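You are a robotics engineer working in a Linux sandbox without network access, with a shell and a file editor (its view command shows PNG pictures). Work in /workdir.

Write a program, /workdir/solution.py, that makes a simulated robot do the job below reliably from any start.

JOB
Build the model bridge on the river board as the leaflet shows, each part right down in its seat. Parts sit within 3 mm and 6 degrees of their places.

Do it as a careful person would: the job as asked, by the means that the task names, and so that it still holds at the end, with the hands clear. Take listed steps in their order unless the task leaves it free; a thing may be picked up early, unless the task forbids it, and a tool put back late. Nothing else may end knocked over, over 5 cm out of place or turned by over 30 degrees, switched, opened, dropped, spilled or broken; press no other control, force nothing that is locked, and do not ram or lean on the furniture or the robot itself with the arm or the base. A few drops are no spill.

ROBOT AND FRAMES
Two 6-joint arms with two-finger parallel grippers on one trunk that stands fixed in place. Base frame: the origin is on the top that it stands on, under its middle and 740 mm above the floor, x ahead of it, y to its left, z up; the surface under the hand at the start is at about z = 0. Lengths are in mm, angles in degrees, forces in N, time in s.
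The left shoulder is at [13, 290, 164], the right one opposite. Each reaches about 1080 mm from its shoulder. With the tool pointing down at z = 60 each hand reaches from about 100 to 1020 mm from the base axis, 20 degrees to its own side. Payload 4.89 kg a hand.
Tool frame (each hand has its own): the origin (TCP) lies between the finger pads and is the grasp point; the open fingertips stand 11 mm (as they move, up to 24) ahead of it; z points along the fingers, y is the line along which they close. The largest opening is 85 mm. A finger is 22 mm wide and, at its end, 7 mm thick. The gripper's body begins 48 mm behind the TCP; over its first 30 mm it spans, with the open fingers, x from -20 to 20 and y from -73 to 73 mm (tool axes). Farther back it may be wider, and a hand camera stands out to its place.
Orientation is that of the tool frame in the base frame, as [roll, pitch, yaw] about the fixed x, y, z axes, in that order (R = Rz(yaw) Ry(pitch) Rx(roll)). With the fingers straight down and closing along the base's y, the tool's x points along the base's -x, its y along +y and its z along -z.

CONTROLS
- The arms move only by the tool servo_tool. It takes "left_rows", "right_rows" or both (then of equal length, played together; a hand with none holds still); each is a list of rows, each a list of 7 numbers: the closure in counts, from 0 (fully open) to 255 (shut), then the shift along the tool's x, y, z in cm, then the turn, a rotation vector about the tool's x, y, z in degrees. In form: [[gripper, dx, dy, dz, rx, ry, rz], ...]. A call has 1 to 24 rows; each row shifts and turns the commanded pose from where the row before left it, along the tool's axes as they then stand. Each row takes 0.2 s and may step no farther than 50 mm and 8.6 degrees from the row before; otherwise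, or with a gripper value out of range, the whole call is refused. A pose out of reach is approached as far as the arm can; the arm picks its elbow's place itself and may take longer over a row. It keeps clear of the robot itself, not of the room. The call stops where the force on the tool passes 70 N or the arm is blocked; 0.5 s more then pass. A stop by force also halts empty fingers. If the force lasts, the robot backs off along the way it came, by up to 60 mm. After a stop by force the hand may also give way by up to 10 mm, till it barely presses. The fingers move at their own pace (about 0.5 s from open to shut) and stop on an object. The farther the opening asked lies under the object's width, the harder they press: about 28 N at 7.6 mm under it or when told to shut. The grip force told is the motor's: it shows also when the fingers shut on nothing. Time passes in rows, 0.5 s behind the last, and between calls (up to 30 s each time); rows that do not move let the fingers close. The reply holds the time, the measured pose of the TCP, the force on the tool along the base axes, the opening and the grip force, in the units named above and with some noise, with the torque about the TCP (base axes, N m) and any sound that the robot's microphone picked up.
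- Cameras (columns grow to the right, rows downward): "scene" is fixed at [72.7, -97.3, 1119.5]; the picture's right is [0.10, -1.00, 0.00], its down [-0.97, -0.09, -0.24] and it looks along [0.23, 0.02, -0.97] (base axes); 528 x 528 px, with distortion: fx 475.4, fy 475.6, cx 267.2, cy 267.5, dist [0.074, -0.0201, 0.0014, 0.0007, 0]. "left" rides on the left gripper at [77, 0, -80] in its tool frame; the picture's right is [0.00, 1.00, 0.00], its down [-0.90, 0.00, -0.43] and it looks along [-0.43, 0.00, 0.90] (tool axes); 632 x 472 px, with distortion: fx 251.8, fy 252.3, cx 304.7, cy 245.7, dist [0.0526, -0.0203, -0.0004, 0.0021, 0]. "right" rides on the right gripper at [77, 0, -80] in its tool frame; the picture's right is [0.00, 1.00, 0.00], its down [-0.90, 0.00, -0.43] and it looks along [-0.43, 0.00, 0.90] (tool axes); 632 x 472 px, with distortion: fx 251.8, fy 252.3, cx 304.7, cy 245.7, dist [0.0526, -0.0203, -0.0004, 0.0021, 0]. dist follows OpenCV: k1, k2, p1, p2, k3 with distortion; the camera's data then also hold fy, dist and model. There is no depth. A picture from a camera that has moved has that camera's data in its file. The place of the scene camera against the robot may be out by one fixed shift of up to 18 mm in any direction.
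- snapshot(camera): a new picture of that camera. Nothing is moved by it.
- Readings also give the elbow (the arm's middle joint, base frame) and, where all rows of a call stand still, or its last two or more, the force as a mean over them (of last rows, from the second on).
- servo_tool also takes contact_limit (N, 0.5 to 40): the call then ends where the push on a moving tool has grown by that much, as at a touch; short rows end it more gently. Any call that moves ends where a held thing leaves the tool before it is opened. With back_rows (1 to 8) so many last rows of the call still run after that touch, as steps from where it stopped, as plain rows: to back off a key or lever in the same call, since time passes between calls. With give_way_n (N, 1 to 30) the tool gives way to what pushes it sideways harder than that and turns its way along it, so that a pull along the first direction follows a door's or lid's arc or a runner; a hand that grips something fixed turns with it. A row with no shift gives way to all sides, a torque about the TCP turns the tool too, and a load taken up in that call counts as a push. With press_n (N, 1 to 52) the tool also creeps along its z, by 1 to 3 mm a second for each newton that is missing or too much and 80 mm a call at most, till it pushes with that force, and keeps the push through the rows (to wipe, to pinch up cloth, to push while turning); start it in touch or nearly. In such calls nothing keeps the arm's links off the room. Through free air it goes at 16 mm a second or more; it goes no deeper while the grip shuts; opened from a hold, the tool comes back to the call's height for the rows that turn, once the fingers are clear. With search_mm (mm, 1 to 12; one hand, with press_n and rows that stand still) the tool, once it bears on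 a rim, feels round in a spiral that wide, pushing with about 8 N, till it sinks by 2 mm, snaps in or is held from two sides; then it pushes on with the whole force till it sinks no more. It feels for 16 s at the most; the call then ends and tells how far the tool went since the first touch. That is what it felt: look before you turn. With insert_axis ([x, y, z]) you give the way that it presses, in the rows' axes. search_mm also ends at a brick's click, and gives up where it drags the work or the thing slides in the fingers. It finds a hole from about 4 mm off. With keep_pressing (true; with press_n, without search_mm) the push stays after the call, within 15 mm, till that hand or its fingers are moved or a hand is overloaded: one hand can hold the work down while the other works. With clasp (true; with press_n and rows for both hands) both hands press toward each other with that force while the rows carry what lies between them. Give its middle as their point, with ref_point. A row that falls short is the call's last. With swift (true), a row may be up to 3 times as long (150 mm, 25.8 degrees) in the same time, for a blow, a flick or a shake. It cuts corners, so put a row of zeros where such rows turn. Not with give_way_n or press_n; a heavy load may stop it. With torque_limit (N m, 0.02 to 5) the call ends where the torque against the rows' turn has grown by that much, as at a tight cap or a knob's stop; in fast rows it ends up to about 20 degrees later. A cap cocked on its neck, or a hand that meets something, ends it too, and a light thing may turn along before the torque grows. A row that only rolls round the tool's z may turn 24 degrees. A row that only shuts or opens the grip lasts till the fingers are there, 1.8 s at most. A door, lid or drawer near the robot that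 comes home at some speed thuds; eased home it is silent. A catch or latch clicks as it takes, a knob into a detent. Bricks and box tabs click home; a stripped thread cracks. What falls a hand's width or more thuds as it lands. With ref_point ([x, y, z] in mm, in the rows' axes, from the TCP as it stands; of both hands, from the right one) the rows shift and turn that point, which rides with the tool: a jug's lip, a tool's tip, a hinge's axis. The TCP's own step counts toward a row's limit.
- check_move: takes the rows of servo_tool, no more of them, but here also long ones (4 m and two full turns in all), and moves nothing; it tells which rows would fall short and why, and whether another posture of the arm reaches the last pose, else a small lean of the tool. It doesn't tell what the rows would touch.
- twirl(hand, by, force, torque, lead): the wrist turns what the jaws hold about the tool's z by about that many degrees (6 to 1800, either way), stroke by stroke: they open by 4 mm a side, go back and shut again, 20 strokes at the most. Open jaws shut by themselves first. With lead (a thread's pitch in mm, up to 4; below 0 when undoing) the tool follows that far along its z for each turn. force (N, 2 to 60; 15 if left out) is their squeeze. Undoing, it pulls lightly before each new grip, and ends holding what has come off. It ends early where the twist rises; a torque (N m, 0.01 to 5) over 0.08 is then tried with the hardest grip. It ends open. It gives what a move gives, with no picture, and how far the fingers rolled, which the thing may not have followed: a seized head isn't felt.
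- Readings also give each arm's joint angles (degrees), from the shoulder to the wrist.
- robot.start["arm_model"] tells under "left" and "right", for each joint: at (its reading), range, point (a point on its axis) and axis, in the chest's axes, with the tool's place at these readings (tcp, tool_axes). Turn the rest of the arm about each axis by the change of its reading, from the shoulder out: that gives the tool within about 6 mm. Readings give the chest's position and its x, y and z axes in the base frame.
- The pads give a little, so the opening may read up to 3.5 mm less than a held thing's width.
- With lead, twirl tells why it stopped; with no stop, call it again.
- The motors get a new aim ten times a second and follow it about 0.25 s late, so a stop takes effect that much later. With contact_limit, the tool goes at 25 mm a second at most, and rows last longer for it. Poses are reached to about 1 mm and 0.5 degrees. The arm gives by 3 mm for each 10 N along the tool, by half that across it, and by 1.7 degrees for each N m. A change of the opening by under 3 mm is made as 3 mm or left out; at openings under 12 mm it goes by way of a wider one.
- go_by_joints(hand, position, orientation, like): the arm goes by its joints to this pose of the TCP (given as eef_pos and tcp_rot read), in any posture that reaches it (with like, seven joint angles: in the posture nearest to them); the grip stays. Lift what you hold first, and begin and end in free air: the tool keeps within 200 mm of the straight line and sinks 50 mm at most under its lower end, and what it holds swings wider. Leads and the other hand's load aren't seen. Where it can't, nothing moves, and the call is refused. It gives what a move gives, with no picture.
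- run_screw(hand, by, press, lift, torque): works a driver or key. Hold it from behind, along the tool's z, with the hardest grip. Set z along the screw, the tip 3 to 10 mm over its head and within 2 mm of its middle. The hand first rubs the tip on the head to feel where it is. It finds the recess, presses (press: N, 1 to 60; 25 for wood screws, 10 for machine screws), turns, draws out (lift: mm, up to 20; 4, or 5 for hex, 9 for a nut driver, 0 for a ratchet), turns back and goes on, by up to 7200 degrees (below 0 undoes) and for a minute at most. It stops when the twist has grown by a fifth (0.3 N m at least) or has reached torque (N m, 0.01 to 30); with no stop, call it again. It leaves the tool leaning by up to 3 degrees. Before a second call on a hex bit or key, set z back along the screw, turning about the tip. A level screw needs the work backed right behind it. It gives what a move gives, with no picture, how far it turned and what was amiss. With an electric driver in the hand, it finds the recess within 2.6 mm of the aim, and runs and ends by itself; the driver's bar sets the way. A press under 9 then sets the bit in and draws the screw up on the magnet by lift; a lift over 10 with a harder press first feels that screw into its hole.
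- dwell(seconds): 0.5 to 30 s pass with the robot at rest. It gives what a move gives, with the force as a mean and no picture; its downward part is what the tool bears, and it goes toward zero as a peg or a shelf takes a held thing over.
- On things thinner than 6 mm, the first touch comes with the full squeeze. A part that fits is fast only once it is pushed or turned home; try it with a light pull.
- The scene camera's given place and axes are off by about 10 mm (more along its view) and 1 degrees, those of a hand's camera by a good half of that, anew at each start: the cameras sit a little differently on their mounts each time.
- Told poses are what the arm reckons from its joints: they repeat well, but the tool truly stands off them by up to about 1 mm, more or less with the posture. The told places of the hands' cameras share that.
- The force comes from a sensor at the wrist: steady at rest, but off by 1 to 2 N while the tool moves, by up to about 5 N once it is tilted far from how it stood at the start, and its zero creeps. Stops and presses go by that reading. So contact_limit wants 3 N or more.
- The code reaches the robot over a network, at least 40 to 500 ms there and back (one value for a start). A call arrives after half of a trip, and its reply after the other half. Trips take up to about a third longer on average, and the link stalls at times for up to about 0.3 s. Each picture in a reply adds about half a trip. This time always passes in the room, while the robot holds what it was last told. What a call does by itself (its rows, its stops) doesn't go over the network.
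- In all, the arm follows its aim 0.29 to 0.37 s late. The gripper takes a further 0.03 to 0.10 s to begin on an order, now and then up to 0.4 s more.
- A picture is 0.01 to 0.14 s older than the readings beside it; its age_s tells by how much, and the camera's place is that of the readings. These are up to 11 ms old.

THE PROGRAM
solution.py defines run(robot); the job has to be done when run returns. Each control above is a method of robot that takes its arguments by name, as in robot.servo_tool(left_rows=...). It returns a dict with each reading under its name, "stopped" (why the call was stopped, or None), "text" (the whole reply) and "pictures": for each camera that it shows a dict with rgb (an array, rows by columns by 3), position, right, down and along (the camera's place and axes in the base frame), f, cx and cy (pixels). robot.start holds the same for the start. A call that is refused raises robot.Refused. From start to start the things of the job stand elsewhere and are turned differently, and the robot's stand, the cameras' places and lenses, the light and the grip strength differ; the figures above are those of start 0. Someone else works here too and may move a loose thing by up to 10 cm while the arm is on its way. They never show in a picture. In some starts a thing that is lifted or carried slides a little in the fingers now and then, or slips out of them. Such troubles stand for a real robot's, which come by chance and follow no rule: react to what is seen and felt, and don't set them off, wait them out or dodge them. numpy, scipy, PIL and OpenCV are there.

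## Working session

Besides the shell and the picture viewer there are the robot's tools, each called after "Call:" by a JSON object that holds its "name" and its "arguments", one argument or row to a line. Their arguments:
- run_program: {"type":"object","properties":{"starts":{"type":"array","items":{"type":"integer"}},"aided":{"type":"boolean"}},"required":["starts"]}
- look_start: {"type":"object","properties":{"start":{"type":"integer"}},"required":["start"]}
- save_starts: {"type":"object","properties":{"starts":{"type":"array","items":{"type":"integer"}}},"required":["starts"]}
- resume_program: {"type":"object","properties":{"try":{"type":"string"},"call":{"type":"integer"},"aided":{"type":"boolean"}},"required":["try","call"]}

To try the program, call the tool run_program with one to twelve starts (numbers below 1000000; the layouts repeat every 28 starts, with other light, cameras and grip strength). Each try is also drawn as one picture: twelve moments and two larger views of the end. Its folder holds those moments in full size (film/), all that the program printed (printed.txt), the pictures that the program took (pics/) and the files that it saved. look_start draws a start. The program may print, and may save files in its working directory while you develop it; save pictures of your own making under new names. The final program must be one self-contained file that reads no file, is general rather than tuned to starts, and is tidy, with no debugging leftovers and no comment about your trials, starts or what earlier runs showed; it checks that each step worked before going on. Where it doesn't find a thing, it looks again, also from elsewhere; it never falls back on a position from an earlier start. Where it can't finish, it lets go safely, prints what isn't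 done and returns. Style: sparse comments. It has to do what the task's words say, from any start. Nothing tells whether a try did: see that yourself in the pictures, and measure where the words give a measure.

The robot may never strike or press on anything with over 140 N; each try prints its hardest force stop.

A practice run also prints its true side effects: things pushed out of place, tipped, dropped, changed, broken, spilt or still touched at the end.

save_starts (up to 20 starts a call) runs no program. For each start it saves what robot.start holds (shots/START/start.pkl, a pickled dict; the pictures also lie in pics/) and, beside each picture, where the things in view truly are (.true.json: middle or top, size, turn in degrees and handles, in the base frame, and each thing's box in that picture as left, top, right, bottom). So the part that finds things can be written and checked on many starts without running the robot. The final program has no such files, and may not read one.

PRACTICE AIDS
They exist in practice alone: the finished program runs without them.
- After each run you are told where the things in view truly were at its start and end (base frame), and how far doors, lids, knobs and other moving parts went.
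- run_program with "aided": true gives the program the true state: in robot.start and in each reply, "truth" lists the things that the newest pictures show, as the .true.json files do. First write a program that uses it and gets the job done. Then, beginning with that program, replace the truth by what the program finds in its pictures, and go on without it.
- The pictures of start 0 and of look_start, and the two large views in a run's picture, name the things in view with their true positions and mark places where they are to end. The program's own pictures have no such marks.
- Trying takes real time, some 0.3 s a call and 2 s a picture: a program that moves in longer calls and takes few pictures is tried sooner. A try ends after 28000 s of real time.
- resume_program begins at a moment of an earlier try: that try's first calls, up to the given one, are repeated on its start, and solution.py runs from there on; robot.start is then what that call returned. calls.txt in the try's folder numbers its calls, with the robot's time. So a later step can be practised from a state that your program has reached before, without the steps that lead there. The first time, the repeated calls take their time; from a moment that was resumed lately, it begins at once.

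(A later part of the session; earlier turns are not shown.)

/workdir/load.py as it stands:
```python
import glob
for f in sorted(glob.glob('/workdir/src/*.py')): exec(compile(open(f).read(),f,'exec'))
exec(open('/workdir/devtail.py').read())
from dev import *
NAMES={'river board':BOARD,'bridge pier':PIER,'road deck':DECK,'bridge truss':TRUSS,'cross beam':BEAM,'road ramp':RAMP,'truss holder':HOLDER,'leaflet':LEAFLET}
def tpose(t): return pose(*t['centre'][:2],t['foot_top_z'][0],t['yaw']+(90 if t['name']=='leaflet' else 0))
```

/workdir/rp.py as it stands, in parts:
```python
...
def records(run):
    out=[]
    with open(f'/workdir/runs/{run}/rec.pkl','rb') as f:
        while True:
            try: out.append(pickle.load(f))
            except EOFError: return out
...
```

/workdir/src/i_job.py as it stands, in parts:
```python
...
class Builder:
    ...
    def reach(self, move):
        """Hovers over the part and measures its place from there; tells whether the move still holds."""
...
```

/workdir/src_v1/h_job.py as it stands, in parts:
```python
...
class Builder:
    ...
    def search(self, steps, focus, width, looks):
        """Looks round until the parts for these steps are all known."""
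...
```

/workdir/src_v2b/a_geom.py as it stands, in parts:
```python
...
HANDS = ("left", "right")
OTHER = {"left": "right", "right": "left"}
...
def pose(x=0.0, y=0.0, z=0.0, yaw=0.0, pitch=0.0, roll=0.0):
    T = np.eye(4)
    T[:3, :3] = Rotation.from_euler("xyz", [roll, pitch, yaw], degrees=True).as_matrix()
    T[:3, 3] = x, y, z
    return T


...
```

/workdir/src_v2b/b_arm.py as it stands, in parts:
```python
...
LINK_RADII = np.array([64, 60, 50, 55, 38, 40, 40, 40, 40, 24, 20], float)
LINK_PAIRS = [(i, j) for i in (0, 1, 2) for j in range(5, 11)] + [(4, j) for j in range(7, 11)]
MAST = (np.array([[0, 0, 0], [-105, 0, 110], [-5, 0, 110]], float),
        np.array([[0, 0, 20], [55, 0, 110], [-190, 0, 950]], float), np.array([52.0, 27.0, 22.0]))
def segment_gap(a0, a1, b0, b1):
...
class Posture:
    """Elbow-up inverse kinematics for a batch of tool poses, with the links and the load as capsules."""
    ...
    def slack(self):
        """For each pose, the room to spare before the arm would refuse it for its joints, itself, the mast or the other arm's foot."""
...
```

```bash
cd /workdir && cat src/i_job.py devtail.py
```

```text
# ---------------------------------------------------------------- building

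# Sideways offsets (along the pads, across them) for one try at a seat after the other.
NUDGES = [(0, 0), (0, 0), (1.5, 0), (-1.5, 0), (0, 1.3), (0, -1.3)]
# Parts without a lead-in go in corner first: pitched and rolled by so much, and so far inside the seat's walls.
LEANS = {TRUSS: (0, 10, 1.5), RAMP: (4, 6, 2.2)}
# How far outward of its seat a part comes to rest on the rim.
RIMS = {PIER: (-30, 0), DECK: (0, 10), TRUSS: (0, -6), BEAM: (-10, 6), RAMP: (4, 6)}


class Builder:
    """Carries out the moves and checks what came of each."""

    def __init__(self, robot):
        self.room = Room()
        self.arms = Arms(robot, self.room)
        self.scout = Scout(robot, self.room, self.arms)
        self.planner = Planner(self.room, self.arms, self.scout)
        self.explored, self.lost = False, {}

    def reach(self, move):
        """Hovers over the part and measures its place from there; tells whether the move still holds."""
        hand, arms, scout, part = move.hand, self.arms, self.scout, move.part
        hover, arms.opening[hand] = backed(move.pick(), HOVER), move.opening
        if not (arms.make_way(OTHER[hand], move.course, polite=False) and arms.travel(hand, hover, then=[move.pick()])):
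            self.planner.note_failure(move)
            raise Setback(f"the {hand} hand found no way to the {part.shape.name}")
        view = scout.look(hand)
        scout.locate(view, part)
        scout.take_in(view)
        if part.thing not in self.room.things:
            raise Setback(f"the {part.shape.name} is no longer where it was", (part.shape, part.middle))
        near = np.abs(untwist(inv(hover) @ backed(move.pick(), HOVER))).max() < 8
        return near and self.planner.room_to_take(move, self.room.obstacles(part)) < np.inf

    def take(self, move):
        """Grips the part and lifts it."""
        hand, arms, part, T = move.hand, self.arms, move.part, move.pick()
        arms.opening[hand] = move.opening
        arms.line(hand, backed(T, HOVER - 8))
        touched = arms.line(hand, T, step=6, still=2, contact_limit=8)
        # The pads centre the part and square it up; along them it stays where it stood.
        miss = untwist(inv(arms.measured(hand)) @ T)
        if not touched:
            arms.grip(hand, move.grip.width)
        trace("took", touched, arms.gap(hand), miss, arms.force(hand))  # dev
        self.room.remove(part)
        if touched or abs(arms.gap(hand) - move.grip.width) > 3.6:
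            self.planner.note_failure(move)
            self.let_go(hand, move.opening)
            raise Setback(f"the {part.shape.name} was not gripped", (part.shape, part.middle))
        arms.load[hand] = Load(part.shape, twist(miss * [1, 0, 1, 0, 1, 0]) @ inv(move.grip.T), move.grip.width, part.thing.level is not None)
        if TRIAL: TRIAL(self, hand, "took")  # dev
        arms.line(hand, raised(arms.aim[hand], 24), step=8)

    def let_go(self, hand, opening):
        self.arms.set_fingers(hand, opening)
        self.arms.line(hand, backed(self.arms.aim[hand], HOVER), step=15, still=2)

    def carry(self, move):
        arms, hand, load = self.arms, move.hand, self.arms.load[move.hand]
        stops = move.stops(load, arms.aim[hand], self.room, self.room.obstacles())
        if not any(arms.travel(hand, stop, then=[move.target @ inv(load.T)]) for stop in stops):
            self.planner.note_failure(move)
            raise Setback(f"no way was found to carry the {load.shape.name}")

    def lay_down(self, hand, depth):
        """Lowers the held part until it rests on something, and lets go of it."""
        arms, load = self.arms, self.arms.load[hand]
        arms.line(hand, raised(arms.aim[hand], -depth), step=3, contact_limit=3.5)
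        T = arms.measured(hand) @ load.T
        trace("laid", load.shape.name, untwist(T), load.shape.lowest(T))  # dev
        self.room.add(Thing(load.shape, load.shape.laid(T, 0.0)))
        self.let_go(hand, load.width + 12)

    def shed(self, hand):
        """Frees the hand by laying its part on the table; failing that, on whatever is under it."""
        arms, load, planner = self.arms, self.arms.load[hand], self.planner
        arms.rise(hand, arms.aim[hand][2, 3] + 40)
        part = Part(Thing(load.shape, arms.aim[hand] @ load.T))
        takes = sorted(planner.lies(0.0, hand, part, Grip(inv(load.T), load.width, 0)), key=lambda move: move.cost)
        moves = (move for take in takes for move in itertools.islice(planner.set_downs(take, self.room.obstacles(), []), 6))
        any(arms.travel(hand, raised(move.target @ inv(load.T), 28)) for move in moves)
        self.lay_down(hand, load.shape.lowest(arms.aim[hand] @ load.T) + 6)

    def look_with_load(self, hand, level=False):
        """A picture, and from it the pose of the held part, which may have slid between the pads and, unless level, swung."""
        view, load = self.scout.look(hand), self.arms.load[hand]
        around, guess, closing = solids([self.room.site]), view.tool @ load.T, load.T[1, :3]
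        REC.note(hand, load.shape.name, load.T, self.scout.mounts[hand], self.room.site.T, [(s.name, T) for s, T in self.room.built], level)  # dev

        def fitted(start, along, down, swing, search=0):
            spread = by_axis(closing, 0.3, along, swing, 0.4)
            spread[2] = down
            return Fit([view], load.shape, start, spread, around, search * spread * (spread > 1), held=True)

        # Only on a long part does a slight swing show reliably.
        sway = 1 if load.shape.size.max() > 150 else 0.03
        near = fitted(guess, 0.6, 0.15, sway)
        if level:
            wide = strongest(fitted(T, 4, 0.15, sway, 1.6) for T in load.shape.slides(guess))
        else:
            starts = [turned(guess, angle * view.tool[:3, 1], view.tool[:3, 3]) for angle in range(-30, 31, 6)]
            wide = strongest(fitted(fitted(T, 4, 5, 1, 1.6).T, 2, 3, 3) for T in starts)
        trace(" held", near.count, near.support, near.evidence, untwist(inv(guess) @ near.T), wide.support, wide.evidence, untwist(inv(guess) @ wide.T))  # dev
        slid = wide.evidence > max(1.15 * near.evidence, 0) + 3 and load.shape.apart(near.T, wide.T) > 1.5
        fit, load.sure = wide if slid else near, load.sure and (level or not slid)
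        load.T = inv(view.tool) @ fit.T
        view.hide(moved(load.shape.solids, fit.T))
        return view

    def measure_site(self, views):
        site = self.room.site
        fit = Fit(views, site.shape, site.resting(), (3, 3, 1, 0.15, 0.15, 1), self.scout.backdrop(site), (4, 4, 0, 0, 0, 1))
        trace(" site", fit.count, fit.support, untwist(inv(site.T) @ fit.T))  # dev
        if fit.support > 0.4:
            site.T = fit.T
        return fit.support > 0.4

    def bearing(self, views, shape):
        """The board's frame as the parts stand that are to bear this shape; they have a little play."""
        site = self.room.site
        if not self.measure_site(views):
            self.scout.find_board_again(views[0].hand)
            raise Setback("the board is not where it was")
        if shape not in BEARERS:
            return site.T
        bearers = joined("bearers", [member for member in self.room.built if member[0] is BEARERS[shape]])
        rest = joined("rest", [member for member in site.shape.members if member[0] is not BEARERS[shape]])
        fit = Fit(views, bearers, site.T, (0.5, 0.5, 0.5, 0.1, 0.1, 0.3), moved(rest.solids, site.T))
        trace(" bearers", fit.count, fit.support, untwist(inv(site.T) @ fit.T))  # dev
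        return fit.T

    def outward(self, place):
        """The signs of the directions in a seat's frame that lead away from the middle of the board."""
        return np.where(place[:3, :3].T @ (place - self.room.site.T)[:3, 3] > -2, 1, -1)

    def square_up(self, hand, place):
        """Presses the held part onto the rim of its seat, which levels it and tells how far down it sits between the pads."""
        arms, load = self.arms, self.arms.load[hand]
        rim = place @ pose(*(self.outward(place)[:2] * RIMS[load.shape]), DEPTHS[load.shape])
        arms.line(hand, raised(rim @ inv(load.T), 14), step=10)
        if not arms.line(hand, raised(rim @ inv(load.T), -16), step=2, contact_limit=3.5):
            raise Setback(f"the {load.shape.name} is not in the fingers as it seemed")
        arms.press_home(hand, 18)
        T = arms.measured(hand) @ load.T
        trace(" felt", untwist(inv(rim) @ T), arms.force(hand))  # dev
        load.T, load.sure = inv(arms.measured(hand)) @ raised(T, rim[2, 3] - T[2, 3]), True
        arms.line(hand, raised(rim @ inv(load.T), 8), step=5)

    def insert(self, hand, place):
        """Lowers the held part into its seat and presses it home; tells whether it is right down."""
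        arms, load = self.arms, self.arms.load[hand]
        def show(w): trace(w, untwist(inv(place) @ arms.measured(hand) @ load.T), place[:3, :3].T @ arms.force(hand), bool(arms.reading["stopped"]))  # dev
        depth, (pitch, roll, inside) = DEPTHS[load.shape], LEANS.get(load.shape, (0, 0, 0))
        way = np.sign([pitch, roll, 0]) * self.outward(place)
        corner = pose(*(way * load.shape.size / 2))

        def at(share, aside, height):
            tipped = pose(pitch=share * way[0] * pitch, roll=-share * way[1] * roll)
            return place @ pose(*(way * aside + height * UP)) @ corner @ tipped @ inv(corner) @ inv(load.T)

        arms.line(hand, at(1, -inside, depth + 4))
        arms.line(hand, at(1, -inside, depth - 5 if roll else -1.5), step=1.5 if roll else 2, contact_limit=3.5)
        show(" down")  # dev
        if roll:
            offset = arms.aim[hand] @ inv(at(1, -inside, depth - 2))
            arms.press(hand, 3, [offset @ at(1, aside, depth - 2) for aside in np.linspace(-inside, inside, 4)], 2)
            show(" slide")  # dev
            offset = arms.aim[hand] @ inv(at(1, 0.7 * inside, depth - 3))
            arms.press(hand, 6, [offset @ at(share, min(0.7, share) * inside, depth - 3) for share in (0.75, 0.5, 0.25, 0)], 3)
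            show(" right")  # dev
        arms.press_home(hand, 9)
        show(" press")  # dev
        return (inv(place) @ arms.measured(hand) @ load.T)[2, 3] < 2.2

    def put(self, move):
        """Brings the held part into its seat, by sight and then by feel."""
        hand, arms, load = move.hand, self.arms, self.arms.load[move.hand]
        shape, depth, seat = load.shape, DEPTHS[load.shape], inv(self.room.site.T) @ move.target
        seat = move.seat @ pose(yaw=180 * round(heading(inv(move.seat) @ seat) / 180))
        views = [self.look_with_load(hand)]
        place = self.bearing(views, shape) @ seat
        arms.line(hand, raised(place @ inv(load.T), depth + 30))
        for along, across in NUDGES:
            squared = not load.sure
            if squared:
                self.square_up(hand, place)
            if arms.line(hand, raised(place @ inv(load.T), depth + 7), step=5, still=2, contact_limit=6):
                arms.line(hand, raised(arms.aim[hand], 10), step=5, still=2)
            place = self.bearing(views + [self.look_with_load(hand, squared)], shape) @ seat
            if load.sure:
                if clearance(place @ inv(load.T), hand_cloud(load.width), bodies([self.room.site])) < 0:
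                    raise Setback(f"the {shape.name} has slid too far up between the pads")
                closing = arms.aim[hand][:3, 1]
                if self.insert(hand, shifted(place, along * unit(np.cross(closing, UP)) + across * closing)):
                    return
                # A try may have turned the part in the fingers and nudged the board.
                arms.line(hand, raised(arms.aim[hand], 10), step=4)
                views, load.sure = [], False
        self.planner.note_failure(move)
        raise Setback(f"the {shape.name} would not go into its seat")

    def check(self, view):
        """Takes off the list a part that the view shows not to be right down in its seat."""
        room, site = self.room, self.room.site
        self.measure_site([view])
        for shape, seat in room.built:
            if any(BEARERS.get(other) is shape for other, _ in room.built):
                continue
            place, rest = site.T @ seat, [member for member in room.built if member[1] is not seat]
            around = moved(joined("rest", [(BOARD, pose())] + rest).solids, site.T)
            near = Fit([view], shape, place, (0.7,) * 6, around)
            if near.count > 50:
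                wide = strongest(Fit([view], shape, T, (4, 4, 5, 5, 5, 3), around, (5, 5, 10, 0, 0, 0)) for T in shape.slides(place))
                trace("SEATED" if seat is room.built[-1][1] else "  still", shape.name, near.count, near.support, untwist(inv(place) @ near.T), wide.support, untwist(inv(place) @ wide.T), self.arms.reading["t"])  # dev
                rise = apply(inv(place) @ near.T, shape.hull.points)[:, 2] - shape.hull.points[:, 2]
                trace("  rise", shape.name, rise.max(), rise.min())  # dev
                if near.support < max(0.4, wide.support - 0.12) or rise.max() > 3.6:
                    room.set_built(rest)
                    raise Setback(f"a {shape.name} does not seem to be in its seat", (shape, apply(place, shape.middle)))

    def carry_out(self, move):
        trace("move", move.part.shape.name, move.hand, move.cost, move.pick()[:3, 3], heading(move.pick()) + 180, 180 - lean(move.pick()), move.opening, "to", move.target[:3, 3], move.seat is not None)  # dev
        if self.reach(move):
            self.take(move)
            self.carry(move)
            if move.seat is None:
                self.lay_down(move.hand, 36)
            else:
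                self.put(move)
                self.room.set_built(self.room.built + [(move.part.shape, move.seat)])
                self.let_go(move.hand, move.grip.width + 8)
                self.check(self.scout.look(move.hand))

    def advance(self, shape):
        """Gets the step of this shape on by one move."""
        room = self.room
        if room.missing(shape):
            self.lost.setdefault(shape, room.site.T[:3, 3])
        while self.lost:
            lost, place = self.lost.popitem()
            if room.missing(lost):
                self.scout.hunt(lost, place)
        for part, seat in itertools.product(room.parts(shape), room.open_seats(shape)):
            if shape.apart(part.T, room.site.T @ seat) < 3.2:
                room.remove(part)
                room.set_built(room.built + [(shape, seat)])
                return
        move = self.planner.next_move(shape)
        if not move:
            room.things = [thing for thing in room.things if thing.level is not None]
            for hand in HANDS:
                any(self.arms.travel(hand, T, polite=True) for T in self.arms.rests[hand][:8])
            raise Setback(f"no way was found to bring a {shape.name} to its seat" if room.parts(shape) else f"a {shape.name} is missing")
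        self.carry_out(move)

    def inspect(self):
        """Looks the finished bridge over from two sides."""
        for view in itertools.islice(self.scout.looks_round(self.room.site.T[:3, 3], (240, 300)), 2):
            self.check(view)

    def free_hands(self):
        for hand in HANDS:
            if self.arms.load[hand]:
                self.shed(hand)

    def build(self):
        """Goes on until the bridge stands, or until several rounds in a row have brought it no further."""
        most, idle = 0, 0
        while idle < 12:
            self.arms.link_room = 14.0 if idle < 4 else 4.0
            REC.checkpoint(self)  # dev
            try:
                self.free_hands()
                if not self.explored:
                    self.scout.explore()
                    self.explored = True
                    continue  # dev
                shape = next((shape for shape in SEATS if self.room.open_seats(shape)), None)
                if shape:
                    self.advance(shape)
                else:
                    self.inspect()
                    return
            except Setback as setback:
                print(setback)
                trace("SETBACK", setback, self.arms.reading["t"], setback.lost and setback.lost[1])  # dev
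                self.lost.update([setback.lost] if setback.lost else [])
            most, idle = max(most, len(self.room.built)), (idle + 1) * (len(self.room.built) <= most)

    def finish(self):
        """Lets go, takes the hands away and tells what is left undone."""
        for hand in HANDS:
            with contextlib.suppress(Setback):
                if self.arms.load[hand]:
                    self.lay_down(hand, self.arms.aim[hand][2, 3])
            with contextlib.suppress(Setback):
                self.arms.rise(hand, 260)
        undone = [f"{len(seats)} x {shape.name}" for shape in SEATS if (seats := self.room.open_seats(shape))]
        print("Not in place: " + ", ".join(undone) if undone else "The bridge is built.")


def run(robot):
    robot = REC.wrap(robot)  # dev
    if RESUME: builder = REC.resume(robot); builder.build(); return builder.finish()  # dev
    builder = Builder(robot)
    builder.build()
    builder.finish()
import pickle, os, time
def trace(*a):
    def f(x):
        if isinstance(x,(float,np.floating)): return f'{x:.2f}'
        if isinstance(x,np.ndarray): return '['+' '.join(f'{v:.1f}' for v in x.ravel())+']'
        return str(x)
    with open('trace.txt','a') as fh: fh.write(f'#{REC.n} '+' '.join(map(f,a))+'\n')
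class Rec:
    n=0; pics=0
    def wrap(self,robot):
        if type(robot).__name__=='Replay': return robot
        rec=self
        class R:
            Refused=robot.Refused; start=robot.start
            def __getattr__(s,name):
                def call(**kw):
                    rec.n+=1
                    try: r=getattr(robot,name)(**kw)
                    except robot.Refused as e:
                        rec.save((name,kw,('refused',str(e)))); raise
                    rec.save((name,kw,r))
                    if name=='servo_tool' and r['stopped'] and 'contact_limit' not in kw: trace('STOP',r['stopped'][:150])
                    return r
                return call
        self.save(('start',{},robot.start)); return R()
    def save(self,item):
        with open('rec.pkl','ab') as fh: pickle.dump(item,fh)
    def view(self,v): v.n=self.n
    def note(self,*a):
        with open('notes.pkl','ab') as fh: pickle.dump((self.n,*a),fh)
REC=Rec()
RESUME=None; TRIAL=None
def _known(robot):
    k={n:v for n,v in globals().items() if isinstance(v,(Shape,type)) and getattr(v,'__module__','')==Shape.__module__ or isinstance(v,Shape)}
    for i,(sh,seats) in enumerate(SEATS.items()):
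        for j,T in enumerate(seats): k[f'seat{i}_{j}']=T
        for j,g in enumerate(grips(sh)): k[f'grip{i}_{j}']=g
    k['robot']=robot
    return k
def checkpoint(self,b):
    ids={id(v):n for n,v in _known(b.arms.robot).items()}
    class P(pickle.Pickler):
        def persistent_id(s,o): return None if isinstance(o,str) else ids.get(id(o)) or ('view' if isinstance(o,View) else None)
    with open(f'ck_{self.n}.pkl','wb') as f: P(f).dump(b)
    trace('CHECKPOINT')
def resume(self,robot):
    k=_known(robot)
    class U(pickle.Unpickler):
        def persistent_load(s,n): return k.get(n)
    b=U(open(RESUME,'rb')).load(); b.scout.recent=[]; b.arms.link_room=14.0
    for t in b.room.things: t.views=[]
    if not hasattr(b.room.clutter,'tinted'): b.room.clutter.tinted=np.zeros(b.room.clutter.voxels.shape[:2],bool)
    return b
Rec.checkpoint=checkpoint; Rec.resume=resume
```

```bash
cd /workdir && export OMP_NUM_THREADS=1 OPENBLAS_NUM_THREADS=1 && ls runs | tail -14 && cat res.py sh.py calls.py why.py own.py && python res.py 020 | cut -c1-200 | head -90
```

```text
016_start9
017_start5
018_start5
019_start5
020_start28
020_start31
020_start32
020_start33
020_start34
020_start35
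020_start36
020_start38
020_start39
020_start40
import sys,glob,re
for d in sorted(glob.glob(f'/workdir/runs/{sys.argv[1]}_*'),key=lambda d:int(d.split('start')[-1])):
    L=open(d+'/trace.txt').read().splitlines()
    c=lambda p:sum(bool(re.search(p,l)) for l in L)
    rise={}
    for l in L:
        w=l.split()
        if w[1]=='rise': rise[w[2]]=max(rise.get(w[2],-9),float(w[3]))
    print(d.split('/')[-1],'calls',L[-1].split()[0],'moves',c(' move '),'press',c(' press '),'felt',c(' felt '),'stop',c('STOP'),'rise',rise)
    for l in L:
        if 'SETBACK' in l: print('    ',l[:130])
import sys,re
# compact trace: sh.py run [from] [to] [-regex to drop]
run=sys.argv[1]; a=int(sys.argv[2]) if len(sys.argv)>2 else 0; z=int(sys.argv[3]) if len(sys.argv)>3 else 9999
keep=sys.argv[4] if len(sys.argv)>4 else None
for l in open(f'/workdir/runs/{run}/trace.txt'):
    n=int(l.split()[0][1:])
    if not a<=n<=z: continue
    if keep:
        if not re.search(keep,l): continue
    elif re.search(r'CHECKPOINT| site | bearers |chart|  still|lookout| board |  take ',l): continue
    l=l.replace('-0.0','0').replace('0.0 ','0 ') if False else re.sub(r'(?<![\d.])-?0\.0(?!\d)','0',l)
    print(l,end='')
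import pickle,sys
R=[]
with open(f'/workdir/runs/{sys.argv[1]}/rec.pkl','rb') as f:
    while True:
        try: R.append(pickle.load(f))
        except EOFError: break
for i in range(int(sys.argv[2]),min(len(R),int(sys.argv[3])+1)):
    r=R[i]
    if r[0]=='servo_tool' and isinstance(r[2],dict):
        h='right' if 'right_rows' in r[1] else 'left'
        print(i,h[0],len(r[1][h+'_rows']),'g%d'%r[1][h+'_rows'][0][0],{k:v for k,v in r[1].items() if 'rows' not in k and k!='insert_axis'} or '',r[2]['t'],r[2][h+'_eef_pos'],r[2][h+'_tcp_rot'],r[2][h+'_wrist_force'],r[2][h+'_finger_gap'],(r[2]['stopped'] or '')[:20], [l for l in r[2]['text'].split('\n') if 'sound' in l.lower() or 'heard' in l.lower()] or '')
    else: print(i,r[0],r[1].get('camera',''))
def why(b,hand,start,goal,load,solids,levels=None):
    clutter=[b.room.clutter]; cloud=carried_cloud(load); low=[apply(T, cloud)[:, 2].min() for T in (start, goal)]
    ends=Posture(hand,[start,goal],load); trace('ends slack',ends.slack(),'pan',ends.pan,'roll',ends.roll,'link',link_clearance(ends,solids+clutter),'margin',clearance(raised(start, max(0.0, 120 - low[0])), cloud, solids),clearance(goal,cloud,solids),'low',np.array(low))
    for level in levels or [24,66]*bool(load)+[120,220]:
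        A, B = (raised(T, max(0.0, level - z)) for T, z in zip((start, goal), low))
        ascent = between(start, A, 30) + [A] if A[2, 3] > start[2, 3] + 1 else []
        descent = [B] + between(B, goal, 35) if B[2, 3] > goal[2, 3] else []
        for stops,arc in list(crossings(hand,A,B,level>=120)):
            onward=[T for a, c in itertools.pairwise(stops) for T in sweep(hand, a, c, arc)] + descent
            p=Posture(hand,ascent+onward,load); s=p.slack(); k=s.argmin()
            dense = [T for a, c in itertools.pairwise([A] + onward) for T in between(a, c, 16, 6)]
            trace(level,len(stops),arc,'slack',s.min(),k,len(s),'roll',np.abs(np.diff(p.roll)).max(initial=0),'link',link_clearance(p,solids+clutter).min(),'cl',clearance(dense,cloud,solids+clutter*(level<120)))
    trace('detours',len(list(itertools.islice(detours(hand,A,B,load,0),20))))
exec(open('rp.py').read())
import re,os,sys
SH={s.name:s for s in SEATS}
for d in sorted(glob.glob(f'runs/{sys.argv[1]}_*')):
    run=d[5:]; R=records(run); L=open(d+'/trace.txt').read().splitlines(); mv=None
    for k,l in enumerate(L):
        w=l.split()
        if w[1]=='move': mv=l
        if w[1]=='took' and w[2]=='False':
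            n=int(w[0][1:]); m=mv.split(); sh=SH[m[2]]; h=m[3]
            # grip from the checkpoint's state
            _,b=state(run,int(m[0][1:])); rd=R[n][2]; T=pose(*rd[h+'_eef_pos'],*rd[h+'_tcp_rot'][::-1])
            parts=b.room.parts(sh)
            if not parts: continue
            p=min(parts,key=lambda p:np.linalg.norm(p.middle-T[:3,3]))
            if np.linalg.norm((p.middle-T[:3,3])[:2])>55: continue
            LT=inv(T)@p.T; poses=[T]; j=n+1
            while R[j][0]!='snapshot' and j<n+8:
                if R[j][0]=='servo_tool' and h+'_rows' in R[j][1]:
                    for r in R[j][1][h+'_rows']: poses+=between(poses[-1],poses[-1]@twist(np.array(r[1:])*[10,10,10,1,1,1]),12,4)
                    if R[j][2]['stopped']: break
                j+=1
            P=Posture(h,poses); pts=np.array([apply(t@LT,sh.cloud) for t in poses])
            g=np.array([(segment_gap(pts,pts,P.a[:,i,None],P.b[:,i,None])-LINK_RADII[i]).min(1) for i in range(6)])
            after=' | '.join(x[:90] for x in L[k+1:k+3] if 'STOP' in x or 'held ' in x)
            slip='left the tool' in after
            if g.min()<40 or slip: print(run,n,sh.name,h,'gaps',g.min(1).round(),'at',np.unravel_index(g.argmin(),g.shape)[1],'of',len(poses),after[:120])
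020_start28 calls #341 moves 11 press 13 felt 6 stop 1 rise {'pier': 1.48, 'deck': 0.21, 'truss': 0.35, 'beam': 1.29, 'ramp': 2.35}
     #297 SETBACK the ramp slipped out of the right hand 492.20 [360.2 -439.4 49.4]
020_start31 calls #290 moves 10 press 12 felt 3 stop 0 rise {'pier': 0.29, 'deck': 0.32, 'truss': 0.53, 'beam': 2.7, 'ramp': 2.11}
020_start32 calls #393 moves 14 press 13 felt 3 stop 2 rise {'pier': 1.34, 'deck': 2.33, 'truss': 1.47, 'beam': 0.57, 'ramp': 2.51}
     #89 SETBACK the deck slipped out of the left hand 133.50 [232.4 372.2 58.1]
     #119 SETBACK the board is not where it was 186.30 None
     #139 SETBACK the board is not where it was 219.80 None
     #344 SETBACK the ramp slipped out of the left hand 555.30 [320.9 -337.1 122.7]
020_start33 calls #310 moves 15 press 10 felt 1 stop 0 rise {'pier': 0.65, 'deck': 0.31, 'truss': 2.12, 'beam': 1.62, 'ramp': 1.97}
     #187 SETBACK a beam does not seem to be in its seat 336.40 [140.0 25.7 122.0]
020_start34 calls #266 moves 10 press 10 felt 2 stop 0 rise {'pier': 1.5, 'deck': 0.24, 'truss': 2.64, 'beam': 1.29, 'ramp': 1.49}
020_start35 calls #376 moves 21 press 9 felt 2 stop 0 rise {'pier': 0.89, 'deck': 0.39, 'truss': 0.49, 'beam': 0.28, 'ramp': 0.98}
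     #244 SETBACK the left hand was stopped: it fell short 423.90 None
     #256 SETBACK the left hand found no way to the ramp 423.90 None
     #268 SETBACK the left hand found no way to the ramp 423.90 None
     #280 SETBACK the left hand found no way to the ramp 423.90 None
     #292 SETBACK the left hand found no way to the ramp 423.90 None
     #304 SETBACK the left hand found no way to the ramp 423.90 None
     #316 SETBACK the left hand found no way to the ramp 423.90 None
     #328 SETBACK the left hand found no way to the ramp 423.90 None
     #340 SETBACK the left hand found no way to the ramp 423.90 None
     #352 SETBACK the left hand found no way to the ramp 423.90 None
     #364 SETBACK the left hand found no way to the ramp 423.90 None
     #376 SETBACK the left hand found no way to the ramp 423.90 None
020_start36 calls #279 moves 10 press 10 felt 2 stop 0 rise {'pier': 1.0, 'deck': 0.29, 'truss': 0.74, 'beam': 1.74, 'ramp': 2.17}
020_start38 calls #316 moves 12 press 10 felt 3 stop 1 rise {'pier': 0.6, 'deck': 0.15, 'truss': 0.45, 'beam': 2.14, 'ramp': 1.71}
     #64 SETBACK the pier is no longer where it was 93.30 [302.7 119.1 23.5]
     #118 SETBACK the deck slipped out of the left hand 182.70 [309.8 258.1 104.5]
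020_start39 calls #322 moves 14 press 2 felt 0 stop 0 rise {'pier': 1.15}
     #95 SETBACK the board is not where it was 159.90 None
     #115 SETBACK the board is not where it was 195.70 None
     #136 SETBACK the board is not where it was 233.30 None
     #156 SETBACK the board is not where it was 268.80 None
     #177 SETBACK the board is not where it was 306.80 None
     #197 SETBACK the board is not where it was 342.70 None
     #217 SETBACK the board is not where it was 377.20 None
     #237 SETBACK the board is not where it was 411.30 None
     #257 SETBACK the board is not where it was 445.10 None
     #277 SETBACK the board is not where it was 479.30 None
     #297 SETBACK the board is not where it was 513.90 None
     #318 SETBACK the board is not where it was 552.20 None
020_start40 calls #274 moves 10 press 11 felt 1 stop 0 rise {'pier': 1.07, 'deck': 0.25, 'truss': 0.24, 'beam': 0.99, 'ramp': 2.12}
```

```bash
cd /workdir && cat rp.py simplan.py dbg.py
```

```text
exec(open('/workdir/load.py').read())
def records(run):
    out=[]
    with open(f'/workdir/runs/{run}/rec.pkl','rb') as f:
        while True:
            try: out.append(pickle.load(f))
            except EOFError: return out
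import time
def trace(*a):
    print(' '.join(f'{x:.2f}' if isinstance(x,(float,np.floating)) else str(np.round(x,1)) if isinstance(x,np.ndarray) else str(x) for x in a))
class Fake:
    Refused=RuntimeError
    def __init__(s,R): s.R=R; s.start=R[0][2]; s.i=0
    def snapshot(s,camera): return s.R[s.i][2]
def state(run,n=None):
    global RESUME
    R=records(run); cks=sorted(int(f.split('_')[-1][:-4]) for f in glob.glob(f'/workdir/runs/{run}/ck_*.pkl'))
    c=max([k for k in cks if n is None or k<=n] or cks[:1]); RESUME=f'/workdir/runs/{run}/ck_{c}.pkl'
    return R,REC.resume(Fake(R))
def viewat(b,i):
    R=b.arms.robot.R; assert R[i][0]=='snapshot',[k for k in range(max(0,i-8),min(len(R),i+8)) if R[k][0]=='snapshot']
    b.arms.robot.i=i; b.arms.reading=next(r[2] for r in R[i::-1] if r[0] in('servo_tool','start','dwell','go_by_joints'))
    return b.scout.look(R[i][1]['camera'])
def draw(v,fits=(),z=2,crop=False,mask=False,gain=1.25):
    im=np.clip(cv2.cvtColor(v.rgb,cv2.COLOR_RGB2BGR).astype(np.float32)*gain,0,255)
    if mask: im[...,0]+=60*(1-v.free)
    im=cv2.resize(np.clip(im,0,255).astype(np.uint8),None,fx=z,fy=z,interpolation=cv2.INTER_CUBIC); al=[]
    for f in fits:
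        e=Edges(v,f.shape,f.T,getattr(f,'others',[]),5,getattr(f,'held',False)); pl,w=e.matches(np.zeros(7),0.7)
        for p,q in zip(e.uv,w/e.weight):
            c=(0,255,0) if q>0.5 else (0,255,255) if q>0.2 else (255,0,255)
            cv2.circle(im,tuple(np.round(((p+0.5)*z-0.5)*8).astype(int)),8,c,-1,cv2.LINE_AA,3)
        al.append(e.uv)
    if crop and sum(map(len,al)):
        al=np.vstack(al)*z; a=np.maximum(al.min(0)-30,0).astype(int); b=(al.max(0)+30).astype(int); im=im[a[1]:b[1],a[0]:b[0]]
    return im
exec(open('/workdir/rp.py').read())
import sys,io,contextlib
class Kin:
    Refused=RuntimeError
    def __init__(s,st): s.start={k:v for k,v in st.items() if k!='pictures'}; s.r=dict(s.start); s.rows=0; s.T={h:pose(*st[h+'_eef_pos'],*st[h+'_tcp_rot'][::-1]) for h in HANDS}
    def servo_tool(s,**kw):
        for h in HANDS:
            for r in kw.get(h+'_rows',[]): s.T[h]=s.T[h]@twist(np.array(r[1:])*[10,10,10,1,1,1]); s.rows+=1
            s.r[h+'_eef_pos']=s.T[h][:3,3]; s.r[h+'_tcp_rot']=Rotation.from_matrix(s.T[h][:3,:3]).as_euler('xyz',degrees=True)
        s.r['stopped']=None; return dict(s.r)
    def check_move(s,**kw): return {'text':''}
class Sc:
    def hands(s): return HANDS
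def world(i):
    room=Room(); tr=truth(i); trs=[]
    for t in tr:
        sh=NAMES.get(t['name'])
        if sh in (PIER,DECK,BEAM,RAMP): room.add(Thing(sh,tpose(t)))
        if sh is BOARD: room.site=Thing(BOARD,tpose(t))
        if sh is LEAFLET: room.things.append(Thing(LEAFLET,pose(*t['centre'][:2],0,wrap(t['yaw']+90,180))))
        if sh is TRUSS: trs.append(tpose(t))
    room.add(Thing(RACK,pose(*np.mean([T[:2,3] for T in trs],0),0,heading(trs[0]))))
    if not room.leaflets(): room.things.append(Thing(LEAFLET,pose(room.site.T[0,3]+335,room.site.T[1,3])))
    rng=np.random.default_rng(i)
    for sh in (PIER,BEAM,RAMP):
        while room.missing(sh):
            T=pose(rng.uniform(60,450),room.site.T[1,3]+(1 if sh is PIER else -1)*rng.uniform(150,480),0,rng.uniform(0,360))
            if clearance(T,sh.cloud,[s for s in room.obstacles() if s is not TABLE])>35 and min(np.linalg.norm((T[:3,3]-S)[:2]) for S in SHOULDER.values())>140: room.add(Thing(sh,T))
    arms=Arms(Kin(start(i)),room)
    for h in HANDS: arms.rise(h,325)
    return room,arms,Planner(room,arms,Sc())
def execute(room,arms,m):
    h=m.hand
    free=arms.make_way(OTHER[h],m.course,False)
    if not(free and arms.travel(h,backed(m.pick(),HOVER),then=[m.pick()])): return 'NOREACH'+str(free)
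    arms.line(h,m.pick()); room.remove(m.part); load=arms.load[h]=m.load(); arms.line(h,raised(arms.aim[h],24))
    ok=any(arms.travel(h,s,then=[m.target@inv(load.T)]) for s in m.stops(load,arms.aim[h],room,room.obstacles()))
    if not ok: return 'NOCARRY'
    arms.line(h,m.target@inv(load.T)); arms.load[h]=None
    if m.seat is None: room.add(Thing(load.shape,m.target))
    else: room.set_built(room.built+[(load.shape,m.seat)])
    arms.line(h,backed(arms.aim[h],HOVER))
def play(room,arms,pl,verbose=False):
    out=[]
    for _ in range(18):
        sh=next((s for s in SEATS if room.open_seats(s)),None)
        if not sh: return out+['DONE']
        t=time.time()
        with contextlib.redirect_stdout(sys.stdout if verbose else io.StringIO()): m=pl.next_move(sh)
        if not m: return out+['NOMOVE '+sh.name+f'({time.time()-t:.0f}s)']
        r=execute(room,arms,m); t=time.time()-t
        out.append(f"{m.part.shape.name[0]}{m.hand[0].upper()}{m.cost:.0f}"+('' if m.seat is not None else f'>{m.target[:2,3].round()}l{lean(m.target):.0f}')+(f'({t:.0f}s)' if t>3 else ''))
        if r: return out+[r]
    return out
if __name__=='__main__':
    for i in [int(a) for a in sys.argv[1:] if a.isdigit()] or range(28):
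        room,arms,pl=world(i); t=time.time()
        print(i,{s.name:len(room.parts(s)) for s in SEATS if room.missing(s)} or '',' '.join(play(room,arms,pl,'v' in sys.argv)),f'{time.time()-t:.0f}s rows',arms.robot.rows,flush=True)
exec(open('/workdir/simplan.py').read().split("if __name__")[0])
def upto(i,n):
    room,arms,pl=world(i)
    for k in range(n):
        sh=next((s for s in SEATS if room.open_seats(s)),None)
        with contextlib.redirect_stdout(io.StringIO()): m=pl.next_move(sh)
        execute(room,arms,m)
    return room,arms,pl
```

```bash
cd /workdir && export OMP_NUM_THREADS=1 OPENBLAS_NUM_THREADS=1 && python sh.py 020_start35 232 258 . | cut -c1-220; cat > t1.py <<'E'
exec(open('rp.py').read())
R=records('020_start35')
for i in (240,241,242,243,244,245,246,247):
    r=R[i]
    print(i,r[0],{k:(len(v) if 'rows' in k else v) for k,v in r[1].items()})
    if r[0]!='snapshot': print('   ',r[2]['text'][:700].replace('\n',' | '))
E
python t1.py
```

```text
#232  press [-0.3 0.9 0.1 0.1 -0.3 0] [-1.1 -0.1 7.3] False
#235  site 431 0.70 [-0.6 -0.1 1.4 0 -0.2 -0.4]
#235 SEATED ramp 175 0.75 [0.3 0 -0.1 -0.5 -0.9 0.3] 0.75 [0.6 -2.3 -0.4 -5.1 -1.4 -1.5] 406.30
#235   rise ramp 0.98 -1.15
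#235 CHECKPOINT
#235   chart ramp left 7.36 True True 10
#235 move ramp left 7.36 [199.5 -376.0 38.0] 76.93 20.39 64 to [264.1 146.4 15.3] True
#241 confirm ramp 0.73 0.63 1.00 192 [0.7 0.8 -3.7 -0.1 0.3 -0.1]
#244 SETBACK the left hand was stopped: it fell short 423.90 None
#244 CHECKPOINT
#244   chart ramp left 7.39 True True 10
#244 move ramp left 7.39 [200.0 -377.2 34.2] 256.88 20.04 64 to [264.1 146.4 15.3] True
#256 SETBACK the left hand found no way to the ramp 423.90 None
#256 CHECKPOINT
#256   chart ramp left 8.89 True True 11
#256 move ramp left 8.89 [200.0 -377.2 34.2] 76.88 20.04 64 to [264.1 146.4 15.3] True
240 servo_tool {'left_rows': 3}
    t: 418.5 | left_eef_pos: [201.0, -376.4, 98.4] | left_tcp_rot: [180.0, -20.6, -102.8] | left_wrist_force: [-1.3, 1.7, 1.8] | left_mean force: [-1.03, 1.71, 1.62] | left_moment: [-0.13, -0.2, 0.11] | left_finger_gap: 64.4 | left_grip_force: 0.0 | left_joint angles: [66.8, 41.1, 0.0, 77.6, 135.6, 78.1, 145.8] | left_elbow: [164.2, 160.0, 484.0] | right_eef_pos: [367.6, -162.6, 499.4] | right_tcp_rot: [179.7, -0.1, -140.1] | right_wrist_force: [0.5, 0.1, -0.5] | right_mean force: [0.28, 0.09, -0.69] | right_moment: [0.0, 0.05, -0.02] | right_finger_gap: 52.0 | right_grip_force: 0.0 | right_joint angles: [20.3, -10.8, 0.0, 76.6, 65.7, 89.8, -19.6] | right_elbow: [-17.1, -441.0, 581.9] | left joints allow a turn about the tool's z of
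241 snapshot {'camera': 'left'}
242 servo_tool {'left_rows': 1}
    t: 420.0 | left_eef_pos: [201.1, -377.3, 86.8] | left_tcp_rot: [179.9, -19.9, -102.8] | left_wrist_force: [-0.6, 1.7, 0.9] | left_moment: [-0.2, -0.1, 0.06] | left_finger_gap: 64.4 | left_grip_force: 0.0 | left_joint angles: [66.9, 42.1, 0.0, 77.4, 135.8, 78.4, 145.8] | left_elbow: [165.1, 155.0, 479.0] | right_eef_pos: [367.5, -162.6, 499.4] | right_tcp_rot: [179.7, -0.1, -140.1] | right_wrist_force: [0.1, 0.2, -0.7] | right_moment: [-0.01, 0.0, -0.01] | right_finger_gap: 52.0 | right_grip_force: 0.0 | right_joint angles: [20.3, -10.8, 0.0, 76.6, 65.7, 89.8, -19.6] | right_elbow: [-17.1, -441.0, 581.9] | left joints allow a turn about the tool's z of: [30.0, -30.0] | chest position: [-0.0, -0.1, 164.0] | chest axes: [[1.0, 0.0,
243 servo_tool {'left_rows': 11, 'contact_limit': 8}
    t: 422.8 | left_eef_pos: [200.8, -377.8, 43.4] | left_tcp_rot: [179.9, -19.9, -102.8] | left_wrist_force: [-0.4, 2.0, 1.5] | left_moment: [-0.2, -0.07, 0.06] | left_finger_gap: 64.4 | left_grip_force: 0.0 | left_joint angles: [67.0, 45.3, 0.0, 78.8, 140.4, 78.5, 145.8] | left_elbow: [172.3, 139.1, 463.1] | left hand out of reach, approached as far as the arm can: row 9 (row 9: the arm would meet the robot's body; short by 6.0 mm and 0.0 degrees) | right_eef_pos: [367.6, -162.6, 499.4] | right_tcp_rot: [179.7, -0.1, -140.1] | right_wrist_force: [0.3, 0.1, -0.6] | right_moment: [0.01, 0.04, -0.03] | right_finger_gap: 52.0 | right_grip_force: 0.1 | right_joint angles: [20.3, -10.8, 0.0, 76.6, 65.7, 89.8, -19.6] | right_elbow: [
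244 servo_tool {'left_rows': 1}
    t: 423.9 | left_eef_pos: [200.2, -376.7, 51.9] | left_tcp_rot: [-179.6, -20.2, -103.5] | left_wrist_force: [-1.1, 1.3, 0.7] | left_moment: [-0.12, -0.16, 0.08] | left_finger_gap: 64.4 | left_grip_force: 0.0 | left_joint angles: [67.0, 44.5, 0.0, 79.1, 140.3, 78.4, 145.3] | left_elbow: [169.9, 143.1, 466.9] | right_eef_pos: [367.6, -162.6, 499.4] | right_tcp_rot: [179.7, -0.1, -140.1] | right_wrist_force: [0.4, 0.0, -0.6] | right_moment: [0.0, 0.04, -0.01] | right_finger_gap: 52.0 | right_grip_force: 0.2 | right_joint angles: [20.3, -10.8, 0.0, 76.6, 65.7, 89.8, -19.6] | right_elbow: [-17.1, -441.0, 581.9] | left joints allow a turn about the tool's z of: [20.0, -30.0] | chest position: [-0.0, -0.1, 164.0] | chest axes: [[1.0, 0.
245 check_move {'left_rows': 24}
    left hand would fall short: row 24 (row 24: the arm would meet the robot's body; short by 10.0 mm and 0.0 degrees; no clear posture reaches the last pose from here; it does with the tool turned by [3.0, 14.0, -5.0] degrees about the base axes)
246 check_move {'left_rows': 24}
    left hand would fall short: row 24 (row 24: the arm would meet the robot's body; short by 10.0 mm and 0.0 degrees; no clear posture reaches the last pose from here; it does with the tool turned by [3.0, 14.0, -5.0] degrees about the base axes)
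247 check_move {'left_rows': 24}
    left hand would fall short: row 24 (row 24: the arm would meet the robot's body; short by 10.0 mm and 0.0 degrees; no clear posture reaches the last pose from here; it does with the tool turned by [3.0, 14.0, -5.0] degrees about the base axes)
```

```bash
cd /workdir && export OMP_NUM_THREADS=1 OPENBLAS_NUM_THREADS=1 && cat > t1.py <<'E'
exec(open('rp.py').read())
import re
def report(h,T,To,tag):
    P=Posture(h,T); Q=Posture(OTHER[h],To)
    g=segment_gap(P.a[0][:,None],P.b[0][:,None],MAST[0],MAST[1])-LINK_RADII[:,None]-MAST[2]
    i,j=np.unravel_index(g.argmin(),g.shape)
    o=segment_gap(P.a[0][:,None],P.b[0][:,None],Q.a[0],Q.b[0])-LINK_RADII[:,None]-LINK_RADII
    k,l=np.unravel_index(o.argmin(),o.shape)
    f=o[:,0]
    own=[(segment_gap(P.a[0,a],P.b[0,a],P.a[0,b],P.b[0,b])-LINK_RADII[a]-LINK_RADII[b],a,b) for a,b in LINK_PAIRS]
    print(tag,h,'pan %.0f'%P.pan[0],'mast %.1f'%g.min(),(i,j),'other %.1f'%o.min(),(k,l),'foot %.1f'%f.min(),f.argmin(),'own %.1f %d %d'%min(own),'slack %.1f'%P.slack()[0])
import os
for d in sorted(glob.glob('runs/*')):
    if not os.path.exists(d+'/rec.pkl'): continue
    if int(d[5:8])<10: continue
    try: R=records(d[5:])
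    except Exception as e: continue
    for i,r in enumerate(R):
        if r[0]=='servo_tool' and isinstance(r[2],dict) and 'out of reach' in r[2]['text']:
            h='right' if 'right_rows' in r[1] else 'left'; rd=r[2]
            T={x:pose(*rd[x+'_eef_pos'],*rd[x+'_tcp_rot'][::-1]) for x in HANDS}
            print(d,i,re.search('out of reach.*',rd['text']).group(0)[40:200]); report(h,T[h],T[OTHER[h]],'')
E
python t1.py | sed 's/np.int64//g' | cut -c1-220
```

```text
runs/016_start13 208 rm can: row 3 (row 3: the arm would meet the robot's body; short by 0.0 mm and 0.0 degrees)
 left pan -72 mast 66.3 ((3), (2)) other 16.5 ((9), (1)) foot 18.4 9 own 82.9 4 7 slack -7.6
runs/016_start26 53 rm can: row 1 (row 1: the arm would meet the robot's body; short by 0.0 mm and 0.0 degrees)
 right pan -10 mast 162.0 ((3), (2)) other 394.0 ((3), (3)) foot 561.0 1 own 22.6 1 10 slack 0.6
runs/020_start35 243 rm can: row 9 (row 9: the arm would meet the robot's body; short by 6.0 mm and 0.0 degrees)
 left pan -67 mast 71.9 ((3), (2)) other 28.2 ((9), (0)) foot 28.2 9 own 81.7 4 7 slack 2.2
runs/020_start35 377 rm can: row 7 (row 7: the arm would meet the other arm; short by 20.0 mm and 0.0 degrees)
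 left pan -67 mast 101.7 ((3), (2)) other 45.9 ((5), (9)) foot 53.1 9 own 81.7 4 7 slack 27.1
```

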